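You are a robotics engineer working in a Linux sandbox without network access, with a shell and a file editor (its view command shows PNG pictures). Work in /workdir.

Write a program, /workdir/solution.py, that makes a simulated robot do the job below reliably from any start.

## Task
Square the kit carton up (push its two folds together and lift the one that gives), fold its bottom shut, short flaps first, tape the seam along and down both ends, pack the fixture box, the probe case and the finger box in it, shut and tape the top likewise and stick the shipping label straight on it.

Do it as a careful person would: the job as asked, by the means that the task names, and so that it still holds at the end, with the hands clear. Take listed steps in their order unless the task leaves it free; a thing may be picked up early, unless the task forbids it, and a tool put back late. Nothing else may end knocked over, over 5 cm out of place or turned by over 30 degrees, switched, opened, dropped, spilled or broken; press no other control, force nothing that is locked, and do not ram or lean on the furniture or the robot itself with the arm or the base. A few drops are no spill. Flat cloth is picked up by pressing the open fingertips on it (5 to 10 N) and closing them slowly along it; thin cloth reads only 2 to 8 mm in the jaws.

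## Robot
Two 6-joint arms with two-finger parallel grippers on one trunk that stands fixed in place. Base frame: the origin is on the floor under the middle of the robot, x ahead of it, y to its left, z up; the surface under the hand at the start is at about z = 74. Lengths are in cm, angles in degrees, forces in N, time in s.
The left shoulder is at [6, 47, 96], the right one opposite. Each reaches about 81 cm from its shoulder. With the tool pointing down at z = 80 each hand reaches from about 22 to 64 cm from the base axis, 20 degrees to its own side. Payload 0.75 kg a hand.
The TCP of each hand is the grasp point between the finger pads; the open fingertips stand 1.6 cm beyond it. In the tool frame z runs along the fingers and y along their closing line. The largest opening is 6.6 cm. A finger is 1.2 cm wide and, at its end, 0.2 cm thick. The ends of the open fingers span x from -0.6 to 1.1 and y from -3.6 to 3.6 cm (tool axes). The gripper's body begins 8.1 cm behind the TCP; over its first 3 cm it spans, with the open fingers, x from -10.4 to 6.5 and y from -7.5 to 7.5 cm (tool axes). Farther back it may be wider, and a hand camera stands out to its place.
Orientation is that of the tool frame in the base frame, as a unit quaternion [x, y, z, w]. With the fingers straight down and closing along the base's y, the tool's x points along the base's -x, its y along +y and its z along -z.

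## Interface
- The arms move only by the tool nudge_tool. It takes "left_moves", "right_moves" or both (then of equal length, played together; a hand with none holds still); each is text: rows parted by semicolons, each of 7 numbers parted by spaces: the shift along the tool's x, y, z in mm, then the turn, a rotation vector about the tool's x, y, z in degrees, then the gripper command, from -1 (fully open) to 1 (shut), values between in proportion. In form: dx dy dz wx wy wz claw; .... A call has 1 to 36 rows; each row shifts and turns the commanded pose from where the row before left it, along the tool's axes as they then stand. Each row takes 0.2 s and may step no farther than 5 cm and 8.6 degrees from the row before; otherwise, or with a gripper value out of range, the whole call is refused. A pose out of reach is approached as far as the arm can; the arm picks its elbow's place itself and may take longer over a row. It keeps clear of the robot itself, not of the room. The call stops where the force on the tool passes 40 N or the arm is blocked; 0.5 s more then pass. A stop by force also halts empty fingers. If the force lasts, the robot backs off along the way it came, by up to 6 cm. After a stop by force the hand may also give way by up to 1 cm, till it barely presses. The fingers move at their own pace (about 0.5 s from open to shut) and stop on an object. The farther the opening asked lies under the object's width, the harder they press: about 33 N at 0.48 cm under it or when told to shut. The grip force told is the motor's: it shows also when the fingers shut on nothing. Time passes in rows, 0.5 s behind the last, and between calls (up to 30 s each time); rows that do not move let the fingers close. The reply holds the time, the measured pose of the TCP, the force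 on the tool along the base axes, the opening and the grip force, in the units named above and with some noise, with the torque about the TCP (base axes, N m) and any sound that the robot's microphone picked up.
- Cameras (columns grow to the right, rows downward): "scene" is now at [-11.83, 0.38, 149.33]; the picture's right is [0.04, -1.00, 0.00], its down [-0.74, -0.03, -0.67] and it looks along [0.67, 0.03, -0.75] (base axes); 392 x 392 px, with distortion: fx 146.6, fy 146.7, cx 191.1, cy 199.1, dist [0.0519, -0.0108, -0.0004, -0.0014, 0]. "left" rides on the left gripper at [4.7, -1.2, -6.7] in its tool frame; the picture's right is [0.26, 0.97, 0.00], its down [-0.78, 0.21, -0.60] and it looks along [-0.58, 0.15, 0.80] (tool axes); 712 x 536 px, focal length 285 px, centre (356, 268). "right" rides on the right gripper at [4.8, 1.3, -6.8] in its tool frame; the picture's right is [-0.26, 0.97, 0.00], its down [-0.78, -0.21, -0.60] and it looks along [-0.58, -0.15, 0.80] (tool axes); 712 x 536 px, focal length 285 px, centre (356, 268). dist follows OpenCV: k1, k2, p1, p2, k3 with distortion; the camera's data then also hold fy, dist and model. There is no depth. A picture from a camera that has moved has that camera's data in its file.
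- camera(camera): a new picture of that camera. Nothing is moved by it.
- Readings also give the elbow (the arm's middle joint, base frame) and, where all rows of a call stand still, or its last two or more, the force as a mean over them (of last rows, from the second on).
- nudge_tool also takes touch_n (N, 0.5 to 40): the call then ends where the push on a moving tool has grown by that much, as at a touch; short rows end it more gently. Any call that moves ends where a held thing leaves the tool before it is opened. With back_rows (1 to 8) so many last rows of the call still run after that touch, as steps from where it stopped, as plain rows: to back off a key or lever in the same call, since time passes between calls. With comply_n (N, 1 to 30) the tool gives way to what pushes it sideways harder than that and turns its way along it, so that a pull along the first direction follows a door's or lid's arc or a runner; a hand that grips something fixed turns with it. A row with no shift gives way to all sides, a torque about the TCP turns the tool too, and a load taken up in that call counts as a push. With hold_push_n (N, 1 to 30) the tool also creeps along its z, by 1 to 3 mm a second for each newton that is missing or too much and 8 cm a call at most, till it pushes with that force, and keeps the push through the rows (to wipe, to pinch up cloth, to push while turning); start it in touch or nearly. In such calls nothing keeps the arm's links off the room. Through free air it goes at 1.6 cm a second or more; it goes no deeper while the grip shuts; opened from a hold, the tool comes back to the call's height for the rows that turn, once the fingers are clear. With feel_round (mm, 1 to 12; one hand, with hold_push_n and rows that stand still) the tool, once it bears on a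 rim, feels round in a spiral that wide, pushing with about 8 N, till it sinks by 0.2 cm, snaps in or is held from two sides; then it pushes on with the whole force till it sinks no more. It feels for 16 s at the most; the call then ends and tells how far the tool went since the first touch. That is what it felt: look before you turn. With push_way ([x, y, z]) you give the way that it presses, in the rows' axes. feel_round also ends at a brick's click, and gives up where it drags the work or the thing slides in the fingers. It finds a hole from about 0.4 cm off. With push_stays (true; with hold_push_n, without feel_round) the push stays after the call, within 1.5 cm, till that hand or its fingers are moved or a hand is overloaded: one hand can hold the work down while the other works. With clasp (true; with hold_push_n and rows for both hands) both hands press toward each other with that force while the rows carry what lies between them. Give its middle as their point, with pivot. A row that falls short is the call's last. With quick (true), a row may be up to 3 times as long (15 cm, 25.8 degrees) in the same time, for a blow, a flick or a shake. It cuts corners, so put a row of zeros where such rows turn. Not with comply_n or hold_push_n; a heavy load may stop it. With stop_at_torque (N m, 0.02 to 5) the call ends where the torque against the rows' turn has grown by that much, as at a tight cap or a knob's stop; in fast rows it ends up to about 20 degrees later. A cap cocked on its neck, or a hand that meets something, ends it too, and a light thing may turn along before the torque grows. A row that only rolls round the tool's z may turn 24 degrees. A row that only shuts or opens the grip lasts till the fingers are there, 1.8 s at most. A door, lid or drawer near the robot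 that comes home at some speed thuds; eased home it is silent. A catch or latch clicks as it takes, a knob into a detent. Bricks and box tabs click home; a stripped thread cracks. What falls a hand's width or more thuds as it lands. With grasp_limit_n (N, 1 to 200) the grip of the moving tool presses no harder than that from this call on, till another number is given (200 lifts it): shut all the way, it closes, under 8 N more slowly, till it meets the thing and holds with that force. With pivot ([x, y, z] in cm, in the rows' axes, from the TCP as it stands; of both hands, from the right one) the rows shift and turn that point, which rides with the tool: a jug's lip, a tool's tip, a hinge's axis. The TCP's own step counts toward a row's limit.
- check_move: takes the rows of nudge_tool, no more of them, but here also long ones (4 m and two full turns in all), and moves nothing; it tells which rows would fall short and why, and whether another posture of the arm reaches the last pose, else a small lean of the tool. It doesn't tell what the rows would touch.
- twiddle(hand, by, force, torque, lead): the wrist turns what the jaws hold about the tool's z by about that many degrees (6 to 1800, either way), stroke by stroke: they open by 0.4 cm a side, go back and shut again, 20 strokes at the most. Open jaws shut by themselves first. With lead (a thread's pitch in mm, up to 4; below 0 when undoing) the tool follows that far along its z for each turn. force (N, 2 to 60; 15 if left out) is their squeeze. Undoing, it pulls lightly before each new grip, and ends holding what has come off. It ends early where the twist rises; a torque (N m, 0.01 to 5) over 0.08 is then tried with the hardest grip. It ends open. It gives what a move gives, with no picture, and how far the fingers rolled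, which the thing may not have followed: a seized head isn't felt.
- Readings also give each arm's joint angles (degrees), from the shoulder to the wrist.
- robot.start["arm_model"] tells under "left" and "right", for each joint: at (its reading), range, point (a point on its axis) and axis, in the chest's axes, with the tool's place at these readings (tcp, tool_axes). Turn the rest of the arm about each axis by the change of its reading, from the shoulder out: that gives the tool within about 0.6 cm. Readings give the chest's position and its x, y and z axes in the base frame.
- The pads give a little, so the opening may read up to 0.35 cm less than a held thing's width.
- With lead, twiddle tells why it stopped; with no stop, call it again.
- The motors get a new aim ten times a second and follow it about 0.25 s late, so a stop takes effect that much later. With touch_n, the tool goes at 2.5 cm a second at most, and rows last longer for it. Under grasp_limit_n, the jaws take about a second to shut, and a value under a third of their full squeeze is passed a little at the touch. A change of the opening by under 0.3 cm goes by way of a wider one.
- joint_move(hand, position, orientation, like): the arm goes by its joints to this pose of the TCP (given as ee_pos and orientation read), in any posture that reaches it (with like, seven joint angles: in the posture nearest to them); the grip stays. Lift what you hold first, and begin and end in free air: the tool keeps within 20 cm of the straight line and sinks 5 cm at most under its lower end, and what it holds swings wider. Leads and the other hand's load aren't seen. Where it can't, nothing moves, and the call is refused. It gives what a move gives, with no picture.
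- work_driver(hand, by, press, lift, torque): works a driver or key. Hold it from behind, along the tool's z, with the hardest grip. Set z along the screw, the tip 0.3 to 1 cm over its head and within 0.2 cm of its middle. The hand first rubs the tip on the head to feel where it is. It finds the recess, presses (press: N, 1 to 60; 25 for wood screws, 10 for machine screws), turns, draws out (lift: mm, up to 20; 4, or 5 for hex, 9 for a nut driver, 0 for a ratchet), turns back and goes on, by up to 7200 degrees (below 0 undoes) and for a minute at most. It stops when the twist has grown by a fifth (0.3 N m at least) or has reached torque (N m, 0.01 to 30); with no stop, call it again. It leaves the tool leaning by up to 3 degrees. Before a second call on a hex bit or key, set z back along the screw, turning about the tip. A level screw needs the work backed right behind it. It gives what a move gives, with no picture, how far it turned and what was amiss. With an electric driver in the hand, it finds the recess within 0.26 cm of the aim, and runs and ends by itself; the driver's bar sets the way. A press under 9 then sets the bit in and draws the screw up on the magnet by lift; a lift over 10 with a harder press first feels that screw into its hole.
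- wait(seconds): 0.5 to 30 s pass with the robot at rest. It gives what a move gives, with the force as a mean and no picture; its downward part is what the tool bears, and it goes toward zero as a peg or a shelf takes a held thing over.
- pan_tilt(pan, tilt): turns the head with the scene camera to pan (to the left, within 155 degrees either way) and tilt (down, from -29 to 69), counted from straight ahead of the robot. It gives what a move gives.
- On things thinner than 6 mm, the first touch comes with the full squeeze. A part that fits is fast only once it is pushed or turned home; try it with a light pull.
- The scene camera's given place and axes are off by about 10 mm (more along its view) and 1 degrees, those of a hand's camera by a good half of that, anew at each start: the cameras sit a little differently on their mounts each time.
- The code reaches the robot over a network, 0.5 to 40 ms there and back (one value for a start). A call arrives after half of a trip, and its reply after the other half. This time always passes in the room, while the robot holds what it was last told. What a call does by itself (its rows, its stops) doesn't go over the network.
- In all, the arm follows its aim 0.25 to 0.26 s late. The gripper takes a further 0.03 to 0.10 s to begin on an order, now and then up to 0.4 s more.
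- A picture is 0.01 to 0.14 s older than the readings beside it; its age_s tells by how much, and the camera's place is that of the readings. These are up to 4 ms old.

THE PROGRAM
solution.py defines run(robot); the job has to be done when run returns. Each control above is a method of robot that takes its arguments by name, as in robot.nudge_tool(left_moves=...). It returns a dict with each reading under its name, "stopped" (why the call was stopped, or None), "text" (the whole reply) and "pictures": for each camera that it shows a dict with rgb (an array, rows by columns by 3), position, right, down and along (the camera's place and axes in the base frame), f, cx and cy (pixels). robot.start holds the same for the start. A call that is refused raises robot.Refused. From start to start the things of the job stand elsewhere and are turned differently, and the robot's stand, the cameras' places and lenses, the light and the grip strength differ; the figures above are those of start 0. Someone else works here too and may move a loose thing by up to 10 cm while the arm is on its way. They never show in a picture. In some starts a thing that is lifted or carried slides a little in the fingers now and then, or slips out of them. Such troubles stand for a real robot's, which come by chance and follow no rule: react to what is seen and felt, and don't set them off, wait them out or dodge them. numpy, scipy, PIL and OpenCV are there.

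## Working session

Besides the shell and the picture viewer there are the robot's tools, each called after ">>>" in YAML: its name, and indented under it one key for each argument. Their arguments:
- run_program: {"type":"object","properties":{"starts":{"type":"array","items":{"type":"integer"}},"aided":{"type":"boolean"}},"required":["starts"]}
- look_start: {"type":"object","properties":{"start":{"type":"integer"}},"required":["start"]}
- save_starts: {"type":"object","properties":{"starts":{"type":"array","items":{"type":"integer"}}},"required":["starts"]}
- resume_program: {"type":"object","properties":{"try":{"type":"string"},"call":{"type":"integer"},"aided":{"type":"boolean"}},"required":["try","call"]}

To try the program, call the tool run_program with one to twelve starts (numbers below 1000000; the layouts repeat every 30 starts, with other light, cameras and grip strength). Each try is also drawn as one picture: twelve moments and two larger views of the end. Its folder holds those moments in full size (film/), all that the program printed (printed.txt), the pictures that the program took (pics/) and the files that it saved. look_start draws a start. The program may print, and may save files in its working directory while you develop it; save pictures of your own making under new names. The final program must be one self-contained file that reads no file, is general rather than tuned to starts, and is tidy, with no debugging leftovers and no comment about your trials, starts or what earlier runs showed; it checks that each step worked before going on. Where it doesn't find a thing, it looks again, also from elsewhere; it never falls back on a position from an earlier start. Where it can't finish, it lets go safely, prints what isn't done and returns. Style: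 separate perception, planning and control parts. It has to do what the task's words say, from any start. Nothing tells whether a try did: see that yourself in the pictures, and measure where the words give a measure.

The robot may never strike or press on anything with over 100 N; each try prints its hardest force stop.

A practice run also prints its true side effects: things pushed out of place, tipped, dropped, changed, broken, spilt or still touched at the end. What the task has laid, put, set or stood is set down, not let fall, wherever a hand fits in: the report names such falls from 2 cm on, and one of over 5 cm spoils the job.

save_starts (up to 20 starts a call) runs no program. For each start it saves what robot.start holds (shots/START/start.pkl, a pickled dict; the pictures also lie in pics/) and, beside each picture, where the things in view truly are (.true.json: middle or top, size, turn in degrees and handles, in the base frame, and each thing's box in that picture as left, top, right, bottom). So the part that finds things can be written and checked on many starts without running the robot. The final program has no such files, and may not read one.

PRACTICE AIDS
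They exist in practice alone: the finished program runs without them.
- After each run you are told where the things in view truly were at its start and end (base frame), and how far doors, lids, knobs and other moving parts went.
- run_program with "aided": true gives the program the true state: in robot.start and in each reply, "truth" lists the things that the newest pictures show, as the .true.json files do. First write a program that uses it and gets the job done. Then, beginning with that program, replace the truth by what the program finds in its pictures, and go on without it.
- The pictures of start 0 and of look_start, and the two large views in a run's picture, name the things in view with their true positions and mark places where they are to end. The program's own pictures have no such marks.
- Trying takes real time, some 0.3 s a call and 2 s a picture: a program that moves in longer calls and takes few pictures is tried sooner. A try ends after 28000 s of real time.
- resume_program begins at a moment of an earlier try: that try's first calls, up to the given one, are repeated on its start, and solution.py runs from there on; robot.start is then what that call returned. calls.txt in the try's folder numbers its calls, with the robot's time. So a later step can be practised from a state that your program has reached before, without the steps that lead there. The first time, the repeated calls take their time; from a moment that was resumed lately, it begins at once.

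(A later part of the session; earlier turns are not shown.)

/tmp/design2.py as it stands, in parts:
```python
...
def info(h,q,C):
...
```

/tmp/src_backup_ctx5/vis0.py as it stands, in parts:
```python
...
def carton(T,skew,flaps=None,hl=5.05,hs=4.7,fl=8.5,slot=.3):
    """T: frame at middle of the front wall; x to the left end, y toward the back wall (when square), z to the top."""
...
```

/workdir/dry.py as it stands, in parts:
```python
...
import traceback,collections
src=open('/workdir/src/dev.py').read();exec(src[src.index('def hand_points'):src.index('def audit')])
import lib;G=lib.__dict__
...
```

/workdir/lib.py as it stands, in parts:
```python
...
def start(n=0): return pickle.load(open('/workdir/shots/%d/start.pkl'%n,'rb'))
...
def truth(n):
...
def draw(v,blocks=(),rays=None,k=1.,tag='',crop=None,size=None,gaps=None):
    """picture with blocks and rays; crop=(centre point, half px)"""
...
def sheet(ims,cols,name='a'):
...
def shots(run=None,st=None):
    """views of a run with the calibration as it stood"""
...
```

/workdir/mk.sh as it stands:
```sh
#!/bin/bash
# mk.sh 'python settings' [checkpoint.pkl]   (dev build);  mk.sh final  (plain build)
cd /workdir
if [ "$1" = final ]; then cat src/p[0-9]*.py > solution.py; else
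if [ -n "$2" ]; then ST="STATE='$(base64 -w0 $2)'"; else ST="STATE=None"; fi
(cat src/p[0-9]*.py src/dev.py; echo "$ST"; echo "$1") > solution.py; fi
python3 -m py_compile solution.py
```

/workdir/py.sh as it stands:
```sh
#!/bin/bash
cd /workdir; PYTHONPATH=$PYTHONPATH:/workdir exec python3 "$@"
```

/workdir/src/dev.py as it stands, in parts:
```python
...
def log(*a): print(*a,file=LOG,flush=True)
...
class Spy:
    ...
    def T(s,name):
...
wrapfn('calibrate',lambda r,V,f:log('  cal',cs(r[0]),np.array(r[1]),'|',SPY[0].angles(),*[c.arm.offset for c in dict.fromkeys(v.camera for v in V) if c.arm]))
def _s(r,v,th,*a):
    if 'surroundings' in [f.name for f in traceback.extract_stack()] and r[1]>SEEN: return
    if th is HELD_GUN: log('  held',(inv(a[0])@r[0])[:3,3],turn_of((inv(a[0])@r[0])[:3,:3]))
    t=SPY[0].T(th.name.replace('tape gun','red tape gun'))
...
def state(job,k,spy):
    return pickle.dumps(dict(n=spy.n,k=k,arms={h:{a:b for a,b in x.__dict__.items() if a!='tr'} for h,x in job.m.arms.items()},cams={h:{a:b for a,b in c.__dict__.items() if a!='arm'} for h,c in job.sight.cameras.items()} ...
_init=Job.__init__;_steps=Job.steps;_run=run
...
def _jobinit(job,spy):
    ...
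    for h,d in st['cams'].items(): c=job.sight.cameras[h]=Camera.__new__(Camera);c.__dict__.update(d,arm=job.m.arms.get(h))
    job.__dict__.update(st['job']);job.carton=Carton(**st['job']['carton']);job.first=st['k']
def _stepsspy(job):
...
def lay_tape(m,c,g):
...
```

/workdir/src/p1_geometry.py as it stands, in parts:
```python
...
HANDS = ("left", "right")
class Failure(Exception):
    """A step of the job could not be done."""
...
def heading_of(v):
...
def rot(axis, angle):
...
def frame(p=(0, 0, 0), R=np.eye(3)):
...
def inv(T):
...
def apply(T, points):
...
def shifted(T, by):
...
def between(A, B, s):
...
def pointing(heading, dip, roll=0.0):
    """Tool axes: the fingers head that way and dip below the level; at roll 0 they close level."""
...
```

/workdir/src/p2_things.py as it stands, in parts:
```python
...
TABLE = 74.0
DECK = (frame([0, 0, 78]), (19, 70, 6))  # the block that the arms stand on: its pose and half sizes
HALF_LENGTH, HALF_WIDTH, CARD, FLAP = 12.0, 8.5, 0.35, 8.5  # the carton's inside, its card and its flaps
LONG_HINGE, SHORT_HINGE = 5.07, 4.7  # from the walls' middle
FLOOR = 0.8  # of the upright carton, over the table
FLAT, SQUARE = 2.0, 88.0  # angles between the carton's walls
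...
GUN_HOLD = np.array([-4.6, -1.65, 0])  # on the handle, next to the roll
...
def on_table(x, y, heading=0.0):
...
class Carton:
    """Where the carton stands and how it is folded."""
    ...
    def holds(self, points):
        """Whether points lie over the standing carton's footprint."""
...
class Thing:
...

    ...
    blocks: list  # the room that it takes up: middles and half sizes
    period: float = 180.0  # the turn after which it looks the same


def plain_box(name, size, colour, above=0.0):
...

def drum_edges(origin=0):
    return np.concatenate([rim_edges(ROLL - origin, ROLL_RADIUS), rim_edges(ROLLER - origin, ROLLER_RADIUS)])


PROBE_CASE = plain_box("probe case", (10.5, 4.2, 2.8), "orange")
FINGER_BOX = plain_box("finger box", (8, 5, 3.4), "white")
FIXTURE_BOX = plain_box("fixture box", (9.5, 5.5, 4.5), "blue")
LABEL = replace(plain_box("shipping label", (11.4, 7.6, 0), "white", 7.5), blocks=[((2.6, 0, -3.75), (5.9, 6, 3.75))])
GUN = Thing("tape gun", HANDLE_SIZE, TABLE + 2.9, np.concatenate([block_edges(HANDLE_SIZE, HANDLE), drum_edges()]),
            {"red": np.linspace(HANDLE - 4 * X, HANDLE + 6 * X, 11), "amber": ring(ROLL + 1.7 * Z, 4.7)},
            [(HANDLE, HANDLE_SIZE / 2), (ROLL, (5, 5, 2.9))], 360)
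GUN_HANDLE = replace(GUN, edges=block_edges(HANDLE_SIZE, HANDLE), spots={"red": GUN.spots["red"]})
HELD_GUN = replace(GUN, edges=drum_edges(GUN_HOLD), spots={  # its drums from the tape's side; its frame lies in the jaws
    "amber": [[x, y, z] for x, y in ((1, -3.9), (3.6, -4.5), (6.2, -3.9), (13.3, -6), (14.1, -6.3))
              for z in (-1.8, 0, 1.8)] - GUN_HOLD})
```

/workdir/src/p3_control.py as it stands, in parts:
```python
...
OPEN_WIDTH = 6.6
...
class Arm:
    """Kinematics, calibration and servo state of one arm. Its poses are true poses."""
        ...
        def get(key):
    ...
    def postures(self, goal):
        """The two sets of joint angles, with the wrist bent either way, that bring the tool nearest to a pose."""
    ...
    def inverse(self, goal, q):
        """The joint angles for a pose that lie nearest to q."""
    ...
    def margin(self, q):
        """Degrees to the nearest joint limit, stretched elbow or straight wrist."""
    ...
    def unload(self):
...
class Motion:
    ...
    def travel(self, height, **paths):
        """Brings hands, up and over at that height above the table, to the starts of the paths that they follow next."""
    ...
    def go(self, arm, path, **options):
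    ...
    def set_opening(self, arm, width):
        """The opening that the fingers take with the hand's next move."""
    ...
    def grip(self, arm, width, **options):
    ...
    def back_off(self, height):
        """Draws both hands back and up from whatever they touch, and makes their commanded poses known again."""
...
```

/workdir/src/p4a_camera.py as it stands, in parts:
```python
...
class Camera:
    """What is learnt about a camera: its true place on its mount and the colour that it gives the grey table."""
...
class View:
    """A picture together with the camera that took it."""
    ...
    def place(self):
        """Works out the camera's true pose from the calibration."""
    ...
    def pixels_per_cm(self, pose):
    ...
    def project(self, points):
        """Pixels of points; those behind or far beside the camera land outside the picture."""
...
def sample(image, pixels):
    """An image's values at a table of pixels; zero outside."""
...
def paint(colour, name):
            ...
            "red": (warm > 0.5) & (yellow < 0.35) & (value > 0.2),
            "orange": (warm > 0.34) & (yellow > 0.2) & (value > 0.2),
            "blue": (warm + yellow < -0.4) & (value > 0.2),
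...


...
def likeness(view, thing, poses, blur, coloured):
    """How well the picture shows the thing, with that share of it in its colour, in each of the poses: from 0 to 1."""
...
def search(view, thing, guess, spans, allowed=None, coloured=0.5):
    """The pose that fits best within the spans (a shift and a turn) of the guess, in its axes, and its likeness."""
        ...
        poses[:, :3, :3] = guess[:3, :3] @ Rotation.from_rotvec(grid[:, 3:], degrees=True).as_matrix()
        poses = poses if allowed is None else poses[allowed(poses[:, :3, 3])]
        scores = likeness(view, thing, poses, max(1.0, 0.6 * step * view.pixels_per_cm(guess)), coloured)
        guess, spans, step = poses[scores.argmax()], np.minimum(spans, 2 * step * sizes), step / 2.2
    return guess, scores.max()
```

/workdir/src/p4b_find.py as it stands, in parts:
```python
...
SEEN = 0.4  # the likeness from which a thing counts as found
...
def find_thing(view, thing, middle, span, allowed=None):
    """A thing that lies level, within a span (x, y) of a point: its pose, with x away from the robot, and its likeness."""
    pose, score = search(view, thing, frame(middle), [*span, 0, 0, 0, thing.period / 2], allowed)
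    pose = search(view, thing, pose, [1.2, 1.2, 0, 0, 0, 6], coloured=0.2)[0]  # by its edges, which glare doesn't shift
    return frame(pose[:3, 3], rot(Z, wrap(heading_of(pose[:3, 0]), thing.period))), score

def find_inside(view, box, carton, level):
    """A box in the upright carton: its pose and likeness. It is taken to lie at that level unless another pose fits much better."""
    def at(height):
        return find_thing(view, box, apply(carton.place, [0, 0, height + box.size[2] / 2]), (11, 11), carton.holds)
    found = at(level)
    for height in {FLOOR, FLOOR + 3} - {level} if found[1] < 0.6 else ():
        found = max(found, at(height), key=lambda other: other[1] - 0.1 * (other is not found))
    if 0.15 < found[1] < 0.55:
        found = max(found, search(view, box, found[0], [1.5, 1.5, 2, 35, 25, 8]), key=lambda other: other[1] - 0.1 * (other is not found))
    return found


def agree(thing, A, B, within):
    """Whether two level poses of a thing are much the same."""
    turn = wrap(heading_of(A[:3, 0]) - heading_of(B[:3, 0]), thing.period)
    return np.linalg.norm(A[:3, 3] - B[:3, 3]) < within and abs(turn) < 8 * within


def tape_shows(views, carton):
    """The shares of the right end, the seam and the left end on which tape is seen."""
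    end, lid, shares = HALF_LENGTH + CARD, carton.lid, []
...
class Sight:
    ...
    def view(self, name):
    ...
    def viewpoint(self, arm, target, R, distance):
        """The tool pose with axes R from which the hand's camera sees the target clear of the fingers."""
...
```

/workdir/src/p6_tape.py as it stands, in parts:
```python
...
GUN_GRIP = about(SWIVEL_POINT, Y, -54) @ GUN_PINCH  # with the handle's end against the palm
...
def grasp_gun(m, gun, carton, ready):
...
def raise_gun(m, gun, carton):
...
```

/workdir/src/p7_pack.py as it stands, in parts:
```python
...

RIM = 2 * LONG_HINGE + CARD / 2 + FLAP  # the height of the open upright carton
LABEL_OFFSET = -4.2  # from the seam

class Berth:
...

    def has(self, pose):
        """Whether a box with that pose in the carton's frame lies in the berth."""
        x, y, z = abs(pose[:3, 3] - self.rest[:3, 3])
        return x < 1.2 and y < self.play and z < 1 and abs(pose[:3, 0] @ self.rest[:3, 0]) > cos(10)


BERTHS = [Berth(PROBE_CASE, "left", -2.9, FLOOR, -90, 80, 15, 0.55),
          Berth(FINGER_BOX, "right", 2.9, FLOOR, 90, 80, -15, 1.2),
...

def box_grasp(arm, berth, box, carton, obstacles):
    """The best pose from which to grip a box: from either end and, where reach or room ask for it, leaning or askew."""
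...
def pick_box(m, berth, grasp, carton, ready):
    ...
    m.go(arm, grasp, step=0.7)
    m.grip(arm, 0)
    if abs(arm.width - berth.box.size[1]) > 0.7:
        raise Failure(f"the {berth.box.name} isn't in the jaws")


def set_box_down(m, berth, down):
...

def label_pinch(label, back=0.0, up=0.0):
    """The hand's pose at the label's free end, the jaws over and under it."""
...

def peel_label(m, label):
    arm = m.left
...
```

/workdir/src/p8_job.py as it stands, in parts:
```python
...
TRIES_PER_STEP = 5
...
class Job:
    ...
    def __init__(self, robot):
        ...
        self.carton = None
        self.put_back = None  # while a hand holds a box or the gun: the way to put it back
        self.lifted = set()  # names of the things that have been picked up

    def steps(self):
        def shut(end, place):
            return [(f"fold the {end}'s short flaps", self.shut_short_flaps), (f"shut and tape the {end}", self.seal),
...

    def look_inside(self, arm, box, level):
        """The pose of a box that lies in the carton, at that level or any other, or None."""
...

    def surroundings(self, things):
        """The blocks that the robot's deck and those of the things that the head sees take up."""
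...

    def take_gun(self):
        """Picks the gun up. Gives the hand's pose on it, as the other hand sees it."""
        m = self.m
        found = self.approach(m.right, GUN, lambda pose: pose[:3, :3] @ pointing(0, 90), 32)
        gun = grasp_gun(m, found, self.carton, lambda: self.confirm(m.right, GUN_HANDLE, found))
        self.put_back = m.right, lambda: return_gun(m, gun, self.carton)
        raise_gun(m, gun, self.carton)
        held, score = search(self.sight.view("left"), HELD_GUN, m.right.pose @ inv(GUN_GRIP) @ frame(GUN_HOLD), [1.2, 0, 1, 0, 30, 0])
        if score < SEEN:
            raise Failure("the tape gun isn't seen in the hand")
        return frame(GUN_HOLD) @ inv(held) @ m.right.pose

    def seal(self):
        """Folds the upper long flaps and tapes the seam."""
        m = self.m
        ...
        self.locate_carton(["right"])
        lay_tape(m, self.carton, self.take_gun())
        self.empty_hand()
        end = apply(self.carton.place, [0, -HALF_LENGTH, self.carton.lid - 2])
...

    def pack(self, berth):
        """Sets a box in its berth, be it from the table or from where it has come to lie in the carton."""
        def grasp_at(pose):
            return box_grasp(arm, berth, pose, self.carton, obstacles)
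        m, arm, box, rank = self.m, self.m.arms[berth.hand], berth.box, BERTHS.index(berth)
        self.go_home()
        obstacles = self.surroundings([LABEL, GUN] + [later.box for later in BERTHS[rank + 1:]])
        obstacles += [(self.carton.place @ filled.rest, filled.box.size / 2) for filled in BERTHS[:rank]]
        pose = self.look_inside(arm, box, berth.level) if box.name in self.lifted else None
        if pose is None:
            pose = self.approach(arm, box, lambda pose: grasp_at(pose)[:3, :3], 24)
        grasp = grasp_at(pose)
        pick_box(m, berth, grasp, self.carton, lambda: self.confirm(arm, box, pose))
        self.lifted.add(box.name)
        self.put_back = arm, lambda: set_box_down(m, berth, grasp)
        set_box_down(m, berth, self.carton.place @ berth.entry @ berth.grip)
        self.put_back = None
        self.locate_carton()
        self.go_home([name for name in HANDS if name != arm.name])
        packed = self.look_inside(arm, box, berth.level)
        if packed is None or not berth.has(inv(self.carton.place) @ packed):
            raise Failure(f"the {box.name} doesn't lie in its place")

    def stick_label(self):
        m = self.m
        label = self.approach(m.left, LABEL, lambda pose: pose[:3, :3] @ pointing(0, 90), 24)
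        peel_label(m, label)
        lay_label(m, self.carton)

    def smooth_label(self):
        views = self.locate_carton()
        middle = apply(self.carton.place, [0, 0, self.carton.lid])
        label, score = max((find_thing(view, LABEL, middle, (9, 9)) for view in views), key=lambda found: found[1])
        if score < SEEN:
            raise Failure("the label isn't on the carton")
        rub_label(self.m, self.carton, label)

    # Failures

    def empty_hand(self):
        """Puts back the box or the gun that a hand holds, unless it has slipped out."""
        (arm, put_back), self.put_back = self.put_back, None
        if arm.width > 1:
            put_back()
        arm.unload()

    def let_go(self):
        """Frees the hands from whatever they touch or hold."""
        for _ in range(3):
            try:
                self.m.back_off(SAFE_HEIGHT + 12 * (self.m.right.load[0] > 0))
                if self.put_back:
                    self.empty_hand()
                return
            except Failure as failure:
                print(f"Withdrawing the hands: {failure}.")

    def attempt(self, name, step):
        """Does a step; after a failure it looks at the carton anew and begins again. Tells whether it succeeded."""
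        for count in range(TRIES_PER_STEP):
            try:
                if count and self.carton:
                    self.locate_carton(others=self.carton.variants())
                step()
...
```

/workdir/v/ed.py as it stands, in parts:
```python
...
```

```bash
cd /workdir && cat > e.py <<'E'
from ed import *
sub('p2','''    period: float = 180.0  # the turn after which it looks the same
''','''    period: float = 180.0  # the turn after which it looks the same
    toppled: "Thing" = None  # a box as it looks when it lies on its side
''')
sub('p2','''def drum_edges''','''def loose_box(name, size, colour):
    return replace(plain_box(name, size, colour), toppled=plain_box(name, np.take(size, [0, 2, 1]), colour))


def drum_edges''')
sub('p2','PROBE_CASE = plain_box','PROBE_CASE = loose_box');sub('p2','FINGER_BOX = plain_box','FINGER_BOX = loose_box');sub('p2','FIXTURE_BOX = plain_box','FIXTURE_BOX = loose_box')
sub('p4b','''    pose = search(view, thing, pose, [1.2''','''    if score < 0.55 and thing.toppled:
        other = find_thing(view, thing.toppled, middle + (thing.toppled.height - thing.height) * Z, span, allowed)
        if other[1] > score + 0.1:
            return other
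    pose = search(view, thing, pose, [1.2''')
sub('p7','return x < 1.2 and y < self.play and z < 1 and','return x < 1.2 and y < self.play and z < 0.45 and')
sub('p7','80, 15, 0.55)','80, 15, 0.7)')
cut('p7','def box_grasp','def label_pinch','''def box_grasp(arm, berth, box, carton, obstacles, leans=range(-24, 25, 8)):
    """The best pose from which to grip a box: from either end and, where reach or room ask for it, leaning or askew."""
    def merit(choice):
        cost, pose = choice
        reach = max(min(arm.margin(q), arm.margin(arm.inverse(shifted(pose, 7 * Z), q))) * (1 if q[4] > 0 else 0.3)
                    for q in arm.postures(pose))
        return min(15, reach * (1 if reach > 0 else 4), 10 * clearance(pose, carton), 10 * gap(pose, obstacles)) - cost
    return max(((abs(lean) / 3 + abs(skew) / 3, box @ frame(R=rot(Z, flip + skew) @ rot(X, lean)) @ berth.grip)
                for flip in (0, 180) for lean in leans for skew in range(-24, 25, 8)), key=merit)[1]


def pick_box(m, berth, grasp, ready):
    """Grips a box. Tells whether it is held by its width, and not, as when it lies on its side, by its height."""
    arm, (_, width, height) = m.arms[berth.hand], berth.box.size
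    m.set_opening(arm, OPEN_WIDTH)
    m.travel(RIM + 5.5, **{arm.name: [shifted(grasp, 9 * Z), grasp]})
    ready()
    m.go(arm, shifted(grasp, 4 * Z), step=1.5)
    m.go(arm, grasp, step=0.7)
    m.grip(arm, 0)
    if not height - 0.6 < arm.width < width + 0.5:
        raise Failure(f"the {berth.box.name} isn't in the jaws")
    return arm.width > (width + height) / 2 - 0.15


def set_box_down(m, berth, down):
    """Carries the box in the hand over the carton's rim, sets it down with the hand at a pose, and lets it go."""
    arm = m.arms[berth.hand]
    m.go(arm, shifted(arm.goal, 5 * Z), step=1.5)
    m.travel(RIM + 5.5, **{arm.name: [shifted(down, 2.5 * Z), down]})
    m.go(arm, down, step=0.5, rest=1)
    if arm.width < 1:
        raise Failure(f"the {berth.box.name} has slipped out")
    m.grip(arm, arm.width + 1)
    m.go(arm, down @ frame(-4 * Z), step=1)


''')
cut('p8','        self.put_back = None  # while','\n    def steps','''        self.held = None  # a hand that holds a thing, the jaws' width on it, and a way to put it down
        self.places = {}  # where things lay when they were picked up
''')
cut('p8','    def take_gun','    def seal','''    def take_gun(self):
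        """Picks the gun up. Gives the hand's pose on it, as the other hand sees it."""
        m = self.m
        found = self.approach(m.right, GUN, lambda pose: pose[:3, :3] @ pointing(0, 90), 32)
        gun = grasp_gun(m, found, self.carton, lambda: self.confirm(m.right, GUN_HANDLE, found))
        self.places.setdefault(GUN, gun)
        self.hold(m.right, lambda: return_gun(m, self.places.pop(GUN), self.carton))
        raise_gun(m, gun, self.carton)
        held, score = search(self.sight.view("left"), HELD_GUN, m.right.pose @ inv(GUN_GRIP) @ frame(GUN_HOLD), [1.2, 0, 1, 0, 30, 0])
        if score < SEEN:
            raise Failure("the tape gun isn't seen in the hand")
        return frame(GUN_HOLD) @ inv(held) @ m.right.pose

''')
sub('p8','''        lay_tape(m, self.carton, self.take_gun())
        self.empty_hand()''','''        lay_tape(m, self.carton, self.take_gun())
        self.put_down()''')
cut('p8','    def pack(','    def smooth_label','''    def pack(self, berth):
        """Sets a box in its berth, be it from the table or from where it has come to lie in the carton."""
        def grasp_at(pose, **choices):
            return box_grasp(arm, berth, pose, self.carton, obstacles, **choices)
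        m, arm, box, rank = self.m, self.m.arms[berth.hand], berth.box, BERTHS.index(berth)
        self.go_home()
        obstacles = self.surroundings([LABEL, GUN] + [later.box for later in BERTHS[rank + 1:]])
        obstacles += [(self.carton.place @ filled.rest, filled.box.size / 2) for filled in BERTHS[:rank]]
        pose = self.look_inside(arm, box, berth.level) if box in self.places else None
        if pose is None:
            pose = self.approach(arm, box, lambda pose: grasp_at(pose)[:3, :3], 24)
        grasp = grasp_at(pose)
        level = pick_box(m, berth, grasp, lambda: self.confirm(arm, box, pose))
        self.places.setdefault(box, pose)
        self.hold(arm, lambda: set_box_down(m, berth, grasp))
        if not level:
            set_box_down(m, berth, grasp_at(shifted(self.places[box], 1.3 * Z), leans=(-48, 48)))
            self.held = None
            raise Failure(f"the {box.name} lay on its side, and had to be tipped over first")
        set_box_down(m, berth, self.carton.place @ berth.entry @ berth.grip)
        self.held = None
        self.locate_carton()
        self.go_home([name for name in HANDS if name != arm.name])
        packed = self.look_inside(arm, box, berth.level)
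        if packed is None or not berth.has(inv(self.carton.place) @ packed):
            raise Failure(f"the {box.name} doesn't lie in its place")

    def stick_label(self):
        m = self.m
        if LABEL not in self.places or self.label_on_carton() is None:
            label = self.approach(m.left, LABEL, lambda pose: pose[:3, :3] @ pointing(0, 90), 24)
            pinch_label(m, label)
            self.places[LABEL] = label
            self.hold(m.left, lambda: lay_label(m, self.carton))
            peel_label(m, label)
            self.put_down()
            if self.label_on_carton() is None:
                raise Failure("the label isn't on the carton")

    def label_on_carton(self):
        """The label's pose on the carton's top, or None."""
        views = self.locate_carton()
        middle = apply(self.carton.place, [0, 0, self.carton.lid])
        pose, score = max((find_thing(view, LABEL, middle, (9, 9)) for view in views), key=lambda found: found[1])
        return pose if score > SEEN else None

''')
cut('p8','    def smooth_label','    def attempt','''    def smooth_label(self):
        label = self.label_on_carton()
        if label is None:
            raise Failure("the label isn't on the carton")
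        rub_label(self.m, self.carton, label)

    # Holding things, and failures

    def hold(self, arm, way_down):
        self.held = arm, arm.width, way_down

    def put_down(self):
        """Puts down what a hand holds, unless it has slipped out."""
        (arm, width, way_down), self.held = self.held, None
        if arm.width > width - 1:
            way_down()
        arm.unload()

    def let_go(self):
        """Frees the hands from whatever they touch or hold."""
        m = self.m
        for _ in range(3):
            try:
                for arm in m.arms.values():
                    if not self.held or arm is not self.held[0]:
                        m.grip(arm, OPEN_WIDTH)
                m.back_off(SAFE_HEIGHT + 12 * (m.right.load[0] > 0))
                if self.held:
                    self.put_down()
                return
            except Failure as failure:
                print(f"Withdrawing the hands: {failure}.")

''')
sub('p7','def peel_label(m, label):','def pinch_label(m, label):')
sub('p7','''    m.grip(arm, 0)
    m.go(arm, [label_pinch(label, *way)''','''    m.grip(arm, 0)


def peel_label(m, label):
    m.go(m.left, [label_pinch(label, *way)''')
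sub('src/dev.py',"if a not in('m','sight','put_back')}))","if a not in('m','sight','held','places')}))")
sub('src/dev.py',"job.__dict__.update(st['job']);","job.__dict__.update({a:b for a,b in st['job'].items() if a=='carton'});")
E
PYTHONPATH=v python3 e.py; grep -n "put_back\|lifted\|peel_label\|pick_box" dry.py src/p*.py src/dev.py | cut -c1-150
```

```text
dry.py:16:FREE={'travel','raise_gun','return_gun','grasp_gun','peel_label','survey','let_go'}
dry.py:41:                            if not(nm=='tape gun' and 'gun' in fn[-1] or nm=='tape gun' and a.load[0] or ('pick_box' in fn or 'set_box_down'
src/p3_control.py:145:        """The pose lifted to at least that height, and drawn in if it would be out of reach there."""
src/p7_pack.py:55:def pick_box(m, berth, grasp, ready):
src/p7_pack.py:97:def peel_label(m, label):
src/p8_job.py:213:        level = pick_box(m, berth, grasp, lambda: self.confirm(arm, box, pose))
src/p8_job.py:235:            peel_label(m, label)
```

```bash
cd /workdir && cat > e.py <<'E'
from ed import *
sub('p8','''        self.places.setdefault(GUN, gun)
        self.hold(m.right, lambda: return_gun(m, self.places.pop(GUN), self.carton))''','''        place = self.places.setdefault(GUN, gun)
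        self.hold(m.right, lambda: return_gun(m, place, self.carton))''')
sub('p8','''        self.put_down()
        end = ''','''        self.put_down()
        del self.places[GUN]
        end = ''')
sub('p8','''        (arm, width, way_down), self.held = self.held, None
        if arm.width > width - 1:
            way_down()
        arm.unload()''','''        arm, width, way_down = self.held
        if abs(arm.width - width) < 0.8:
            way_down()
        arm.unload()
        self.held = None''')
E
PYTHONPATH=v python3 e.py
cat > v/drop.py <<'E'
TRIES=30;STOP=11;TRIES_PER_STEP=12
_sbd=set_box_down;PLAN={'probe case':list(FR[0]),'finger box':list(FR[1]),'fixture box':list(FR[2])}
def set_box_down(m,berth,down):
    arm=m.arms[berth.hand];c=m.robot.job.carton;P=PLAN[berth.box.name]
    if not P or not c.holds(down[:3,3]): return _sbd(m,berth,down)
    f,lean=P.pop(0);m.go(arm,shifted(arm.goal,5*Z),step=1.5)
    p=between(arm.goal,down,f);p[2,3]=TABLE+RIM+5.5;m.travel(RIM+5.5,**{arm.name:p@frame(R=rot(X,lean))})
    m.set_opening(arm,6.6);m.go(arm,arm.goal,rest=5);raise Failure('test drop')
E
./mk.sh "FR=[[(0.2,40),(1,50)],[(1,45)],[(0.3,40)]]
$(cat v/drop.py)" runs/074_start12/ck_8.pkl
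```

```text
(no output)
```

>>> resume_program:
  try: "074_start12"
  call: 271
  aided: true

```text
start 12: the program ran to its end; ended at 1311 s after 418 calls; force stops 1, the hardest at 40 N; side effects: pk probes was dropped, not set down; probe case was let fall 21 cm into its place; picture: runs/075_start12/film.png
truly, at the start (base frame, cm): kit carton middle [48.0, -1.5, 74.2], turned -90.0 degrees; fixture box middle [39.3, 33.2, 76.2], turned 90.0 degrees; kit carton inside top [43.5, -1.5, 82.8], turned -90.0 degrees; probe case middle [48.1, 24.8, 75.4], turned -85.0 degrees; finger box middle [39.5, -42.3, 75.7], turned -85.0 degrees; shipping label middle [63.4, 25.6, 81.5], turned -68.0 degrees; kit carton left bottom flap middle [39.0, 2.0, 74.9], turned to 0.0 degrees (shut 90.0, open 0.0); kit carton front bottom flap middle [38.6, -1.5, 74.2], turned to 0.0 degrees (shut 90.0, open 0.0); kit carton left wall middle [48.0, 2.0, 74.9], turned to 2.0 degrees (shut 90.0, open 0.0); kit carton back bottom flap middle [38.6, -18.5, 75.2], turned to 0.0 degrees (shut 90.0, open 0.0); kit carton left top flap middle [57.0, 2.0, 74.9], turned to 0.0 degrees (shut 90.0, open 0.0); kit carton back wall middle [48.0, -18.5, 75.2], turned to 178.0 degrees (shut 90.0, open 0.0); kit carton front top flap middle [57.4, -1.5, 74.2], turned to 0.0 degrees (shut 90.0, open 0.0); label feeder middle [65.8, 26.6, 77.7], turned -68.0 degrees; kit carton back top flap middle [57.4, -18.5, 75.2], turned to 0.0 degrees (shut 90.0, open 0.0)
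truly, at the end (base frame, cm): kit carton middle [49.7, 8.8, 79.2], turned -121.0 degrees; fixture box middle [39.1, 33.5, 76.2], turned 89.0 degrees; kit carton inside top [42.3, 13.2, 74.8], turned -121.0 degrees; probe case middle [38.2, 10.6, 76.1], turned -122.0 degrees; finger box middle [39.2, -41.9, 75.7], turned -84.0 degrees; shipping label middle [63.4, 25.6, 81.5], turned -68.0 degrees; kit carton back top flap middle [33.6, 17.6, 88.5], turned to -14.7 degrees (shut 90.0, open 0.0); kit carton right top flap middle [35.9, 2.3, 88.2], turned to -1.4 degrees (shut 90.0, open 0.0); kit carton front top flap middle [51.2, 7.9, 88.3], turned to -23.3 degrees (shut 90.0, open 0.0); kit carton left top flap middle [46.8, 20.7, 86.9], turned to 46.7 degrees (shut 90.0, open 0.0); kit carton back wall middle [34.5, 17.1, 79.2], turned to 92.1 degrees (shut 90.0, open 0.0); kit carton right wall middle [35.9, 2.4, 79.2], turned to 87.9 degrees (shut 90.0, open 0.0); kit carton left wall middle [48.3, 23.4, 79.2], turned to 87.9 degrees (shut 90.0, open 0.0); kit carton right bottom flap middle [38.0, 6.2, 74.5], turned to 89.8 degrees (shut 90.0, open 0.0); kit carton back bottom flap middle [38.2, 14.9, 74.2], turned to 90.0 degrees (shut 90.0, open 0.0); kit carton front bottom flap middle [46.0, 11.0, 74.2], turned to 90.1 degrees (shut 90.0, open 0.0)
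truly, parts that move: kit carton left bottom flap turns from 90 (shut) to 0 (open) degrees: 0 at the start, 0 to 172 on the way, 89.8 at the end; kit carton front bottom flap turns from 90 (shut) to 0 (open) degrees: 0 at the start, -1.4 to 90.4 on the way, 90.1 at the end; kit carton left wall turns from 90 (shut) to 0 (open) degrees: 2 at the start, 2 to 92.1 on the way, 87.9 at the end; kit carton back bottom flap turns from 90 (shut) to 0 (open) degrees: 0 at the start, -4.6 to 90.3 on the way, 90 at the end; kit carton left top flap turns from 90 (shut) to 0 (open) degrees: 0 at the start, 0 to 86.1 on the way, 46.7 at the end; kit carton back wall turns from 90 (shut) to 0 (open) degrees: 178 at the start, 87.9 to 178 on the way, 92.1 at the end; kit carton front top flap turns from 90 (shut) to 0 (open) degrees: 0 at the start, -35.2 to 0.8 on the way, -23.3 at the end; kit carton back top flap turns from 90 (shut) to 0 (open) degrees: 0 at the start, -36.4 to 5.1 on the way, -14.7 at the end
Trying to pack the probe case: test drop.
Trying to pack the probe case: the probe case has been moved.
Trying to pack the probe case: the probe case has been moved.
Trying to pack the probe case: the probe case has been moved.
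Trying to pack the probe case: the probe case has been moved.
Trying to pack the probe case: the probe case has been moved.
Trying to pack the probe case: the probe case has been moved.
Trying to pack the probe case: test drop.
Trying to pack the probe case: a move was stopped (stopped in row 2 (left hand): the force on the tool passed its limit at 40 N (the readings are from after the stop); the commanded pose is now the measured one).
Trying to pack the probe case: the probe case doesn't lie in its place.
Trying to pack the probe case: the probe case has been moved.
Trying to pack the probe case: the probe case has been moved.
Not done: pack the probe case; pack the finger box; pack the fixture box; fold the top's short flaps; shut and tape the top; set the carton straight; stick the label on; rub the label down; withdraw the hands.
```

```bash
cd /workdir && grep -vE "fit|tape gun|^     #" runs/075_start12/log.txt | cut -c1-130 | head -n 48; cat > t.py <<'E'
from lib import *
V=[v for v in shots() if v.camera.arm and ({'confirm','look_inside'}&set(v.info['by'])) and 'probe case' in v.T]
ims=[]
for v in V:
    t=v.T['probe case']
    if 'confirm' in v.info['by']: ims.append(draw(v,k=.42,tag='%d %s'%(v.info['n'],t['tilt'])))
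sheet([ims[i] for i in (1,2,7,8,9,10) if i<len(ims)],3)
E
./py.sh t.py
```

```text
STEP 8 pack the probe case call 271 t=0
  #283 see probe case scene 0.81 [48.  24.4 75.4] -84 t0 | ([48.1, 24.8, 75.4], -85.0, 0)
  #283 see probe case scene 0.81 [48.  24.4 75.4] -84 t0 | ([48.1, 24.8, 75.4], -85.0, 0)
  #288 see probe case hand 0.63 [48.1 24.7 75.4] -84 t0 | ([48.1, 24.8, 75.4], -85.0, 0)
  #288 see probe case hand 0.63 [48.3 24.3 75.4] -85 t0 | ([48.1, 24.8, 75.4], -85.0, 0)
  #292 see probe case hand 0.52 [48.3 24.1 75.4] -86 t0 | ([48.1, 24.8, 75.4], -85.0, 0)
   AUDIT #298 left margin -0 at [ 25.  48.  41.  31. 124. -55.] step 6
   AUDIT #299 left margin -12 at [ 25.  63.  11.  38. 136. -44.] step 21
   #304 ! heard: thud
FAIL test drop
   AUDIT #306 left margin -16 at [ 24.  59.  11.  41. 140. -41.] step 1
   AUDIT #307 left margin -16 at [ 24.  58.  11.  42. 140. -40.] step 16
   AUDIT #310 left margin 1 at [ 24.  46.  34.  36. 122. -49.] step 7
   AUDIT #311 left margin 3 at [ 24.  41.  41.  35. 120. -50.] step 6
STEP 8 pack the probe case call 314 t=595
  #325 see probe case hand 0.42 [45.9  3.9 76.2] 84 t0 | ([42.6, 16.6, 75.4], -75.0, 180)
  #325 see probe case hand 0.44 [44.5  3.7 76.9] 70 t0 | ([42.6, 16.6, 75.4], -75.0, 180)
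  #325 see probe case hand 0.44 [44.5  3.7 76.9] 71 t0 | ([42.6, 16.6, 75.4], -75.0, 180)
  #325 see probe case hand 0.49 [46.3  4.3 76.2] 87 t0 | ([42.6, 16.6, 75.4], -75.0, 180)
  #325 see probe case hand 0.48 [44.6  3.9 79.2] 87 t0 | ([42.6, 16.6, 75.4], -75.0, 180)
  #325 see probe case hand 0.46 [43.1  3.9 79.9] 85 t0 | ([42.6, 16.6, 75.4], -75.0, 180)
  #325 see probe case hand 0.46 [43.1  3.9 79.9] 85 t0 | ([42.6, 16.6, 75.4], -75.0, 180)
  #325 see probe case hand 0.49 [44.6  3.9 79.2] 87 t0 | ([42.6, 16.6, 75.4], -75.0, 180)
  #325 see probe case hand 0.49 [47.1  5.2 74.1] 100 t25 | ([42.6, 16.6, 75.4], -75.0, 180)
  inside probe case 0.42 [8.8 7.5 2.2] 91 | true (array([ 4.7, 19. ,  1.4]), -72.0, 180)
  #330 see probe case hand 0.12 [46.3  3.9 76.2] 90 t0 | ([42.6, 16.6, 75.4], -75.0, 180)
FAIL the probe case has been moved
STEP 8 pack the probe case call 345 t=668
  #357 see probe case hand 0.44 [45.5  6.2 76.2] -101 t0 | ([42.6, 16.6, 75.4], -75.0, 180)
  #357 see probe case hand 0.44 [44.4  4.2 76.9] 87 t0 | ([42.6, 16.6, 75.4], -75.0, 180)
  #357 see probe case hand 0.44 [44.4  4.2 76.9] 87 t0 | ([42.6, 16.6, 75.4], -75.0, 180)
  #357 see probe case hand 0.48 [45.9  6.2 76.2] -99 t0 | ([42.6, 16.6, 75.4], -75.0, 180)
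  #357 see probe case hand 0.48 [44.1  5.7 79.2] -95 t0 | ([42.6, 16.6, 75.4], -75.0, 180)
  #357 see probe case hand 0.45 [42.7  4.  79.9] 87 t0 | ([42.6, 16.6, 75.4], -75.0, 180)
  #357 see probe case hand 0.45 [42.7  4.  79.9] 87 t0 | ([42.6, 16.6, 75.4], -75.0, 180)
  #357 see probe case hand 0.48 [44.1  5.7 79.2] -95 t0 | ([42.6, 16.6, 75.4], -75.0, 180)
  #357 see probe case hand 0.48 [45.8  6.7 75.9] 83 t17 | ([42.6, 16.6, 75.4], -75.0, 180)
  inside probe case 0.44 [8.8 9.2 2.2] 84 | true (array([ 5.4, 19. ,  1.4]), -73.0, 180)
  #365 see probe case hand 0.00 [44.5  3.1 76.2] 81 t0 | ([43.6, 21.0, 75.4], -70.0, 180)
FAIL the probe case has been moved
STEP 8 pack the probe case call 376 t=731
  #389 see probe case hand 0.44 [46.   8.1 76.2] 78 t0 | ([43.6, 21.0, 75.4], -70.0, 180)
  #389 see probe case hand 0.43 [46.1  8.3 76.9] 77 t0 | ([43.6, 21.0, 75.4], -70.0, 180)
  #389 see probe case hand 0.45 [46.7  7.9 76.9] 72 t0 | ([43.6, 21.0, 75.4], -70.0, 180)
  #389 see probe case hand 0.47 [46.5  8.1 76.2] 80 t0 | ([43.6, 21.0, 75.4], -70.0, 180)
  #389 see probe case hand 0.39 [44.   7.  79.2] 52 t0 | ([43.6, 21.0, 75.4], -70.0, 180)
  #389 see probe case hand 0.42 [44.2  8.1 79.9] 71 t0 | ([43.6, 21.0, 75.4], -70.0, 180)
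  #389 see probe case hand 0.44 [44.8  8.  79.9] 75 t0 | ([43.6, 21.0, 75.4], -70.0, 180)
```

View /workdir/v/a.png

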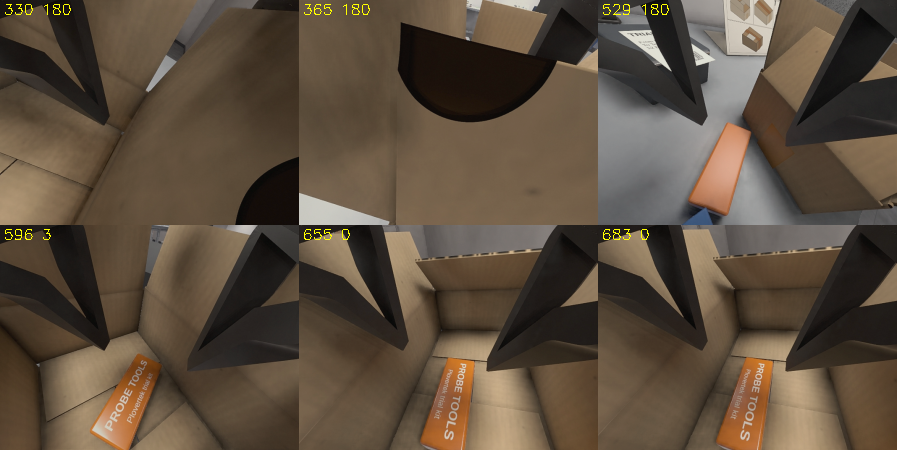

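```bash
cd /workdir && cat > t.py <<'E'
from lib import *
def wyv(c):
    r,g,b=np.moveaxis(np.log(c+1e-3),-1,0);return r-g,g-b,np.exp(np.maximum(r,g))
for run in ['runs/075_start12','runs/074_start0','runs/074_start7','runs/069_start1']:
    k=0
    for v in shots(run):
        if not v.camera.arm or not ({'confirm','look_inside'}&set(v.info['by'])) or not v.info['carton'] or v.info['carton']['turns']!=3: continue
        t=v.T.get('probe case');c=Carton(**v.info['carton'])
        if not t: continue
        k+=1
        if k%3!=2: continue
        col=cv2.GaussianBlur(v.colour,(0,0),.7)
        P=frame(t['centre'],rot(Z,t['yaw']));w,y,val=wyv(sample(col,v.project(apply(P,PROBE_CASE.spots['orange'])[None])))
        G=np.array([[x,y,1] for x in np.linspace(-10,10,30) for y in np.linspace(-13,13,30)]);G=apply(c.place,G);px=v.project(G)
        far=np.linalg.norm(px-v.project(np.array(t['centre'])),axis=1)>7*v.pixels_per_cm(P)
        W,Y_,VAL=wyv(sample(col,px[far][None]));hi=W>.34
        print(run[5:],v.info['n'],'probe warm',np.percentile(w,[25,50,75]),'val',np.percentile(val,[10,50]),'yel %.2f'%np.median(y),'| card>.34: %.2f'%hi.mean(),*((np.percentile(W[hi],[50,90]),np.percentile(VAL[hi],[50,90]),'%.2f'%np.median(Y_[hi])) if hi.any() else ()))
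E
./py.sh t.py
```

```text
075_start12 325 probe warm [0.6  0.62 0.63] val [1.32 1.52] yel 0.74 | card>.34: 0.06 [0.36 0.39] [0.39 0.5 ] 0.56
075_start12 365 probe warm [0. 0. 0.] val [0. 0.] yel 0.00 | card>.34: 0.41 [0.57 0.62] [0.14 0.17] 0.57
075_start12 422 probe warm [0.63 0.64 0.65] val [1.47 1.56] yel 0.90 | card>.34: 0.02 [0.35 0.37] [0.39 0.46] 0.53
075_start12 457 probe warm [0. 0. 0.] val [0. 0.] yel 0.00 | card>.34: 0.01 [0.38 0.45] [0.23 0.29] 0.55
075_start12 507 probe warm [0.63 0.65 0.65] val [1.36 1.44] yel 0.90 | card>.34: 0.01 [0.35 0.35] [0.31 0.4 ] 0.54
075_start12 562 probe warm [0.02 0.06 0.15] val [1.68 1.77] yel 0.10 | card>.34: 0.07 [0.36 0.39] [0.43 0.57] 0.50
075_start12 624 probe warm [0.23 0.34 0.48] val [1.32 1.64] yel 0.21 | card>.34: 0.05 [0.36 0.39] [0.48 0.55] 0.45
075_start12 678 probe warm [0.24 0.34 0.46] val [1.34 1.62] yel 0.21 | card>.34: 0.06 [0.36 0.38] [0.48 0.55] 0.46
074_start0 306 probe warm [0.18 0.26 0.38] val [1.05 1.33] yel 0.18 | card>.34: 0.05 [0.38 0.41] [0.32 0.38] 0.60
074_start0 356 probe warm [0.19 0.28 0.42] val [1.09 1.39] yel 0.18 | card>.34: 0.05 [0.37 0.4 ] [0.33 0.41] 0.58
074_start0 420 probe warm [0. 0. 0.] val [0. 0.] yel 0.00 | card>.34: 0.00
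074_start7 330 probe warm [0.11 0.21 0.55] val [1.38 1.51] yel 0.25 | card>.34: 0.09 [0.38 0.42] [0.36 0.48] 0.58
074_start7 410 probe warm [0. 0. 0.] val [0. 0.] yel 0.00 | card>.34: 0.00
```

```bash
cd /workdir && cat > e.py <<'E'
from ed import *
sub('p4a','''            "orange": (warm > 0.34) & (yellow > 0.2) & (value > 0.2),''','''            "orange": np.select([value > 1.25, value > 0.7], [(warm > 0.34) | (warm > np.maximum(0.12, yellow - 0.06)), warm > 0.34],
                                (warm > 0.5) & (value > 0.3)) & (yellow > 0.1),''')
E
PYTHONPATH=v python3 e.py; cat > t.py <<'E'
from lib import *
o=[]
for n in range(30):
    st=start(n);c=Camera(st['pictures']['scene']);v=View(st['pictures']['scene'],c);t=truth(n).get('probe case')
    P,s=find_thing(v,PROBE_CASE,[43,26,PROBE_CASE.height],(21,30))
    o.append('%d:%.2f/%.1f'%(n,s,np.linalg.norm(P[:2,3]-t['centre'][:2]) if t else -1))
print(*o)
for run in ['runs/075_start12','runs/074_start0','runs/074_start7']:
    o=[]
    for v in shots(run):
        if not v.camera.arm or 'look_inside' not in v.info['by']: continue
        t=v.T.get('probe case');c=Carton(**v.info['carton']);P,s=find_inside(v,PROBE_CASE,c,FLOOR)
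        o.append('%d:%.2f/%.1f%s'%(v.info['n'],s,np.linalg.norm(P[:3,3]-t['centre']) if t else -1,'' if t and c.holds(np.array(t['centre'])) else 'out'))
    print(*o)
E
./py.sh t.py
```

```text
0:0.77/4.0 1:0.73/2.9 2:0.77/0.9 3:0.80/0.5 4:0.78/1.2 5:0.81/1.1 6:0.75/1.7 7:0.79/3.5 8:0.78/1.8 9:0.78/4.1 10:0.79/1.6 11:0.80/2.4 12:0.80/0.4 13:0.75/1.2 14:0.77/0.1 15:0.78/2.4 16:0.76/3.3 17:0.72/1.7 18:0.77/3.8 19:0.80/1.5 20:0.76/0.5 21:0.78/2.9 22:0.75/1.4 23:0.80/2.3 24:0.82/3.4 25:0.78/1.2 26:0.75/2.0 27:0.77/1.7 28:0.76/1.1 29:0.77/1.2
325:0.48/5.6out 357:0.49/6.3out 389:0.50/5.0out 422:0.57/5.3out 449:0.52/4.9out 478:0.34/6.0out 507:0.42/6.4out 515:0.44/7.0out 562:0.61/0.6 592:0.72/0.5 624:0.70/0.4 651:0.67/0.3 678:0.71/0.4
306:0.64/0.5 326:0.63/0.5 356:0.63/0.5 400:0.72/0.5 448:0.67/0.3
330:0.70/0.3 382:0.75/0.3 438:0.74/0.4
```

```bash
cd /workdir && cat > e.py <<'E'
from ed import *
cut('p4b','def find_inside','def agree','''def find_inside(view, box, carton, level):
    """A box in the open carton: its pose and likeness. It lies flat at that level, unless another pose fits much better."""
    def in_sight(points):
        eye = view.pose[:3, 3]
        return carton.holds(points) & carton.holds(points + (eye - points) * (TABLE + RIM - 3 - points[:, 2:]) / (eye - points)[:, 2:])

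    def at(height):
        return find_thing(view, box, apply(carton.place, [0, 0, height + box.size[2] / 2]), (11, 11), in_sight)

    def better(other):
        return other if other[1] > found[1] + 0.1 else found
    found = at(level)
    for height in {FLOOR, FLOOR + 3} - {level} if found[1] < 0.6 else ():
        found = better(at(height))
    if 0.15 < found[1] < 0.55:
        found = better(search(view, box, found[0], [1.5, 1.5, 2, 35, 25, 8], in_sight))
    return found


''')
sub('p4a','''        poses = poses if allowed is None else poses[allowed(poses[:, :3, 3])]
''','''        poses = poses if allowed is None else poses[allowed(poses[:, :3, 3])]
        if not len(poses):
            return guess, 0.0
''')
sub('p7','''RIM = 2 * LONG_HINGE + CARD / 2 + FLAP  # the height of the open upright carton
''','')
sub('p2','FLOOR = 0.8','RIM = 2 * LONG_HINGE + CARD / 2 + FLAP  # the height of the open upright carton\nFLOOR = 0.8')
cut('p8','    def look_inside','    def surroundings','''    def look_inside(self, hand, box, level):
        """The pose of a box that lies in the carton, as that hand sees it or else the other, or None."""
        middle = apply(self.carton.place, [0, 0, level])
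        for name in sorted(HANDS, key=lambda name: name != hand):
            arm = self.m.arms[name]
            self.go_home([other for other in HANDS if other != name])
            self.m.set_opening(arm, OPEN_WIDTH)
            axes = pointing(heading_of(middle - arm.shoulder), 100)
            self.m.travel(RIM + 6, **{name: self.sight.viewpoint(arm, middle, axes, 38 - level)})
            pose, score = find_inside(self.sight.view(name), box, self.carton, level)
            if score > SEEN and name == hand:
                return pose
            if score > SEEN:
                self.go_home()
                return pose
        return None

''')
sub('p8','''            if score > SEEN and name == hand:
                return pose
            if score > SEEN:
                self.go_home()
                return pose
''','''            if name != hand:
                self.go_home([name])
            if score > SEEN:
                return pose
''')
sub('p8','self.look_inside(arm, box, berth.level)','self.look_inside(arm.name, box, berth.level)',0)
sub('p8','''        self.go_home([name for name in HANDS if name != arm.name])
        packed''','''        packed''')
cut('p7','def box_grasp','def pick_box','''def box_grasp(arm, berth, box, carton, obstacles, leans=range(-24, 25, 8)):
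    """The best pose from which to grip a box: from either end and, for reach or room, leaning, askew or off its middle."""
    def merit(choice):
        cost, pose = choice
        room = min(15, 10 * clearance(pose, carton), 10 * gap(pose, obstacles))
        reach = max(min(arm.margin(q), arm.margin(arm.inverse(shifted(pose, 7 * Z), q))) * (1 if q[4] > 0 else 0.3)
                    for q in arm.postures(pose))
        return min(room * (1 if room > 0 else 2), reach * (1 if reach > 0 else 4)) - cost
    off = berth.box.size[0] / 2 - 2.2
    return max(((abs(lean) / 3 + abs(skew) / 3 + 2 * abs(x),
                 box @ frame(x * X, rot(Z, flip + skew) @ rot(X, lean)) @ berth.grip)
                for flip in (0, 180) for lean in leans for skew in (-24, -12, 0, 12, 24) for x in (-off, 0, off)), key=merit)[1]


''')
sub('p7','''    def has(self''','''    def hand_pose(self, carton, grasp, box):
        """The hand's pose that sets a box down here which it has gripped so. The jaws square the box as they close."""
        return carton.place @ self.entry @ frame(-(self.grip @ inv(grasp) @ box)[0, 3] * X) @ self.grip

    def has(self''')
sub('p8','set_box_down(m, berth, self.carton.place @ berth.entry @ berth.grip)','set_box_down(m, berth, berth.hand_pose(self.carton, grasp, pose))')
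sub('p8','''        level = pick_box''','''        if clearance(grasp, self.carton) < -0.6:
            raise Failure(f"the hand has no room to grip the {box.name}")
        level = pick_box''')
sub('src/dev.py',"    if th is HELD_GUN:","    if 'find_inside' in [f.name for f in traceback.extract_stack()] or (len(a)<3 and 'find_thing' in [f.name for f in traceback.extract_stack()]): return\n    if th is HELD_GUN:")
E
PYTHONPATH=v python3 e.py; sed -i 's/^def _s(r,v,th,\*a):/def _s(r,v,th,*a):/' src/dev.py; cat > t.py <<'E'
from lib import *
for run in ['runs/075_start12']:
    o=[]
    for v in shots(run):
        if not v.camera.arm or 'look_inside' not in v.info['by']: continue
        t=v.T.get('probe case');c=Carton(**v.info['carton']);P,s=find_inside(v,PROBE_CASE,c,FLOOR)
        o.append('%d:%.2f/%.1f%s'%(v.info['n'],s,np.linalg.norm(P[:3,3]-t['centre']) if t else -1,'' if t and c.holds(np.array(t['centre'])) else 'out'))
    print(*o)
st=start(12);c=Carton(on_table(37,-2.4,-5),3,88,(90,90,92,92),(-14,-14,0,0));rng=np.random.default_rng(0)
for b in BERTHS:
    a=Arm(b.hand,st);r=[];t0=time.time()
    while len(r)<25:
        P=c.place@frame([*rng.uniform(-1,1,2)*[7,10],FLOOR+b.box.size[2]/2],rot(Z,rng.uniform(0,180)))
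        if not c.holds(apply(P,b.box.size/2*[[1,1,0],[1,-1,0],[-1,1,0],[-1,-1,0]])).all(): continue
        g=box_grasp(a,b,P,c,[DECK]);r.append((clearance(g,c),max(a.margin(q) for q in a.postures(g))))
    r=np.array(r);print(b.box.name,np.sort(r[:,0])[:8],np.sort(r[:,1])[:3],(time.time()-t0)/25)
E
./py.sh t.py
```

```text
325:0.18/8.4out 357:0.18/7.9out 389:0.31/8.4out 422:0.46/8.8out 449:0.47/8.5out 478:0.16/8.9out 507:0.17/9.1out 515:0.38/8.8out 562:0.61/0.6 592:0.72/0.5 624:0.70/0.4 651:0.67/0.3 678:0.71/0.4
probe case [-0.24 -0.14 -0.1  -0.02 -0.02  0.18  0.21  0.33] [2.88 5.69 6.88] 0.07003153800964355
finger box [-1.12 -1.09 -0.49 -0.02  0.1   0.13  0.28  0.32] [ 5.67  6.76 10.43] 0.06990946769714355
fixture box [-0.48  0.19  0.21  0.23  0.27  0.32  0.36  0.37] [-4.36  0.98  2.08] 0.06896616935729981
```

```bash
cd /workdir && ./mk.sh "FR=[[(0.2,25),(1,30)],[(1,35)],[(0.3,-30)]]
$(cat v/drop.py)" runs/074_start12/ck_8.pkl
```

```text
(no output)
```

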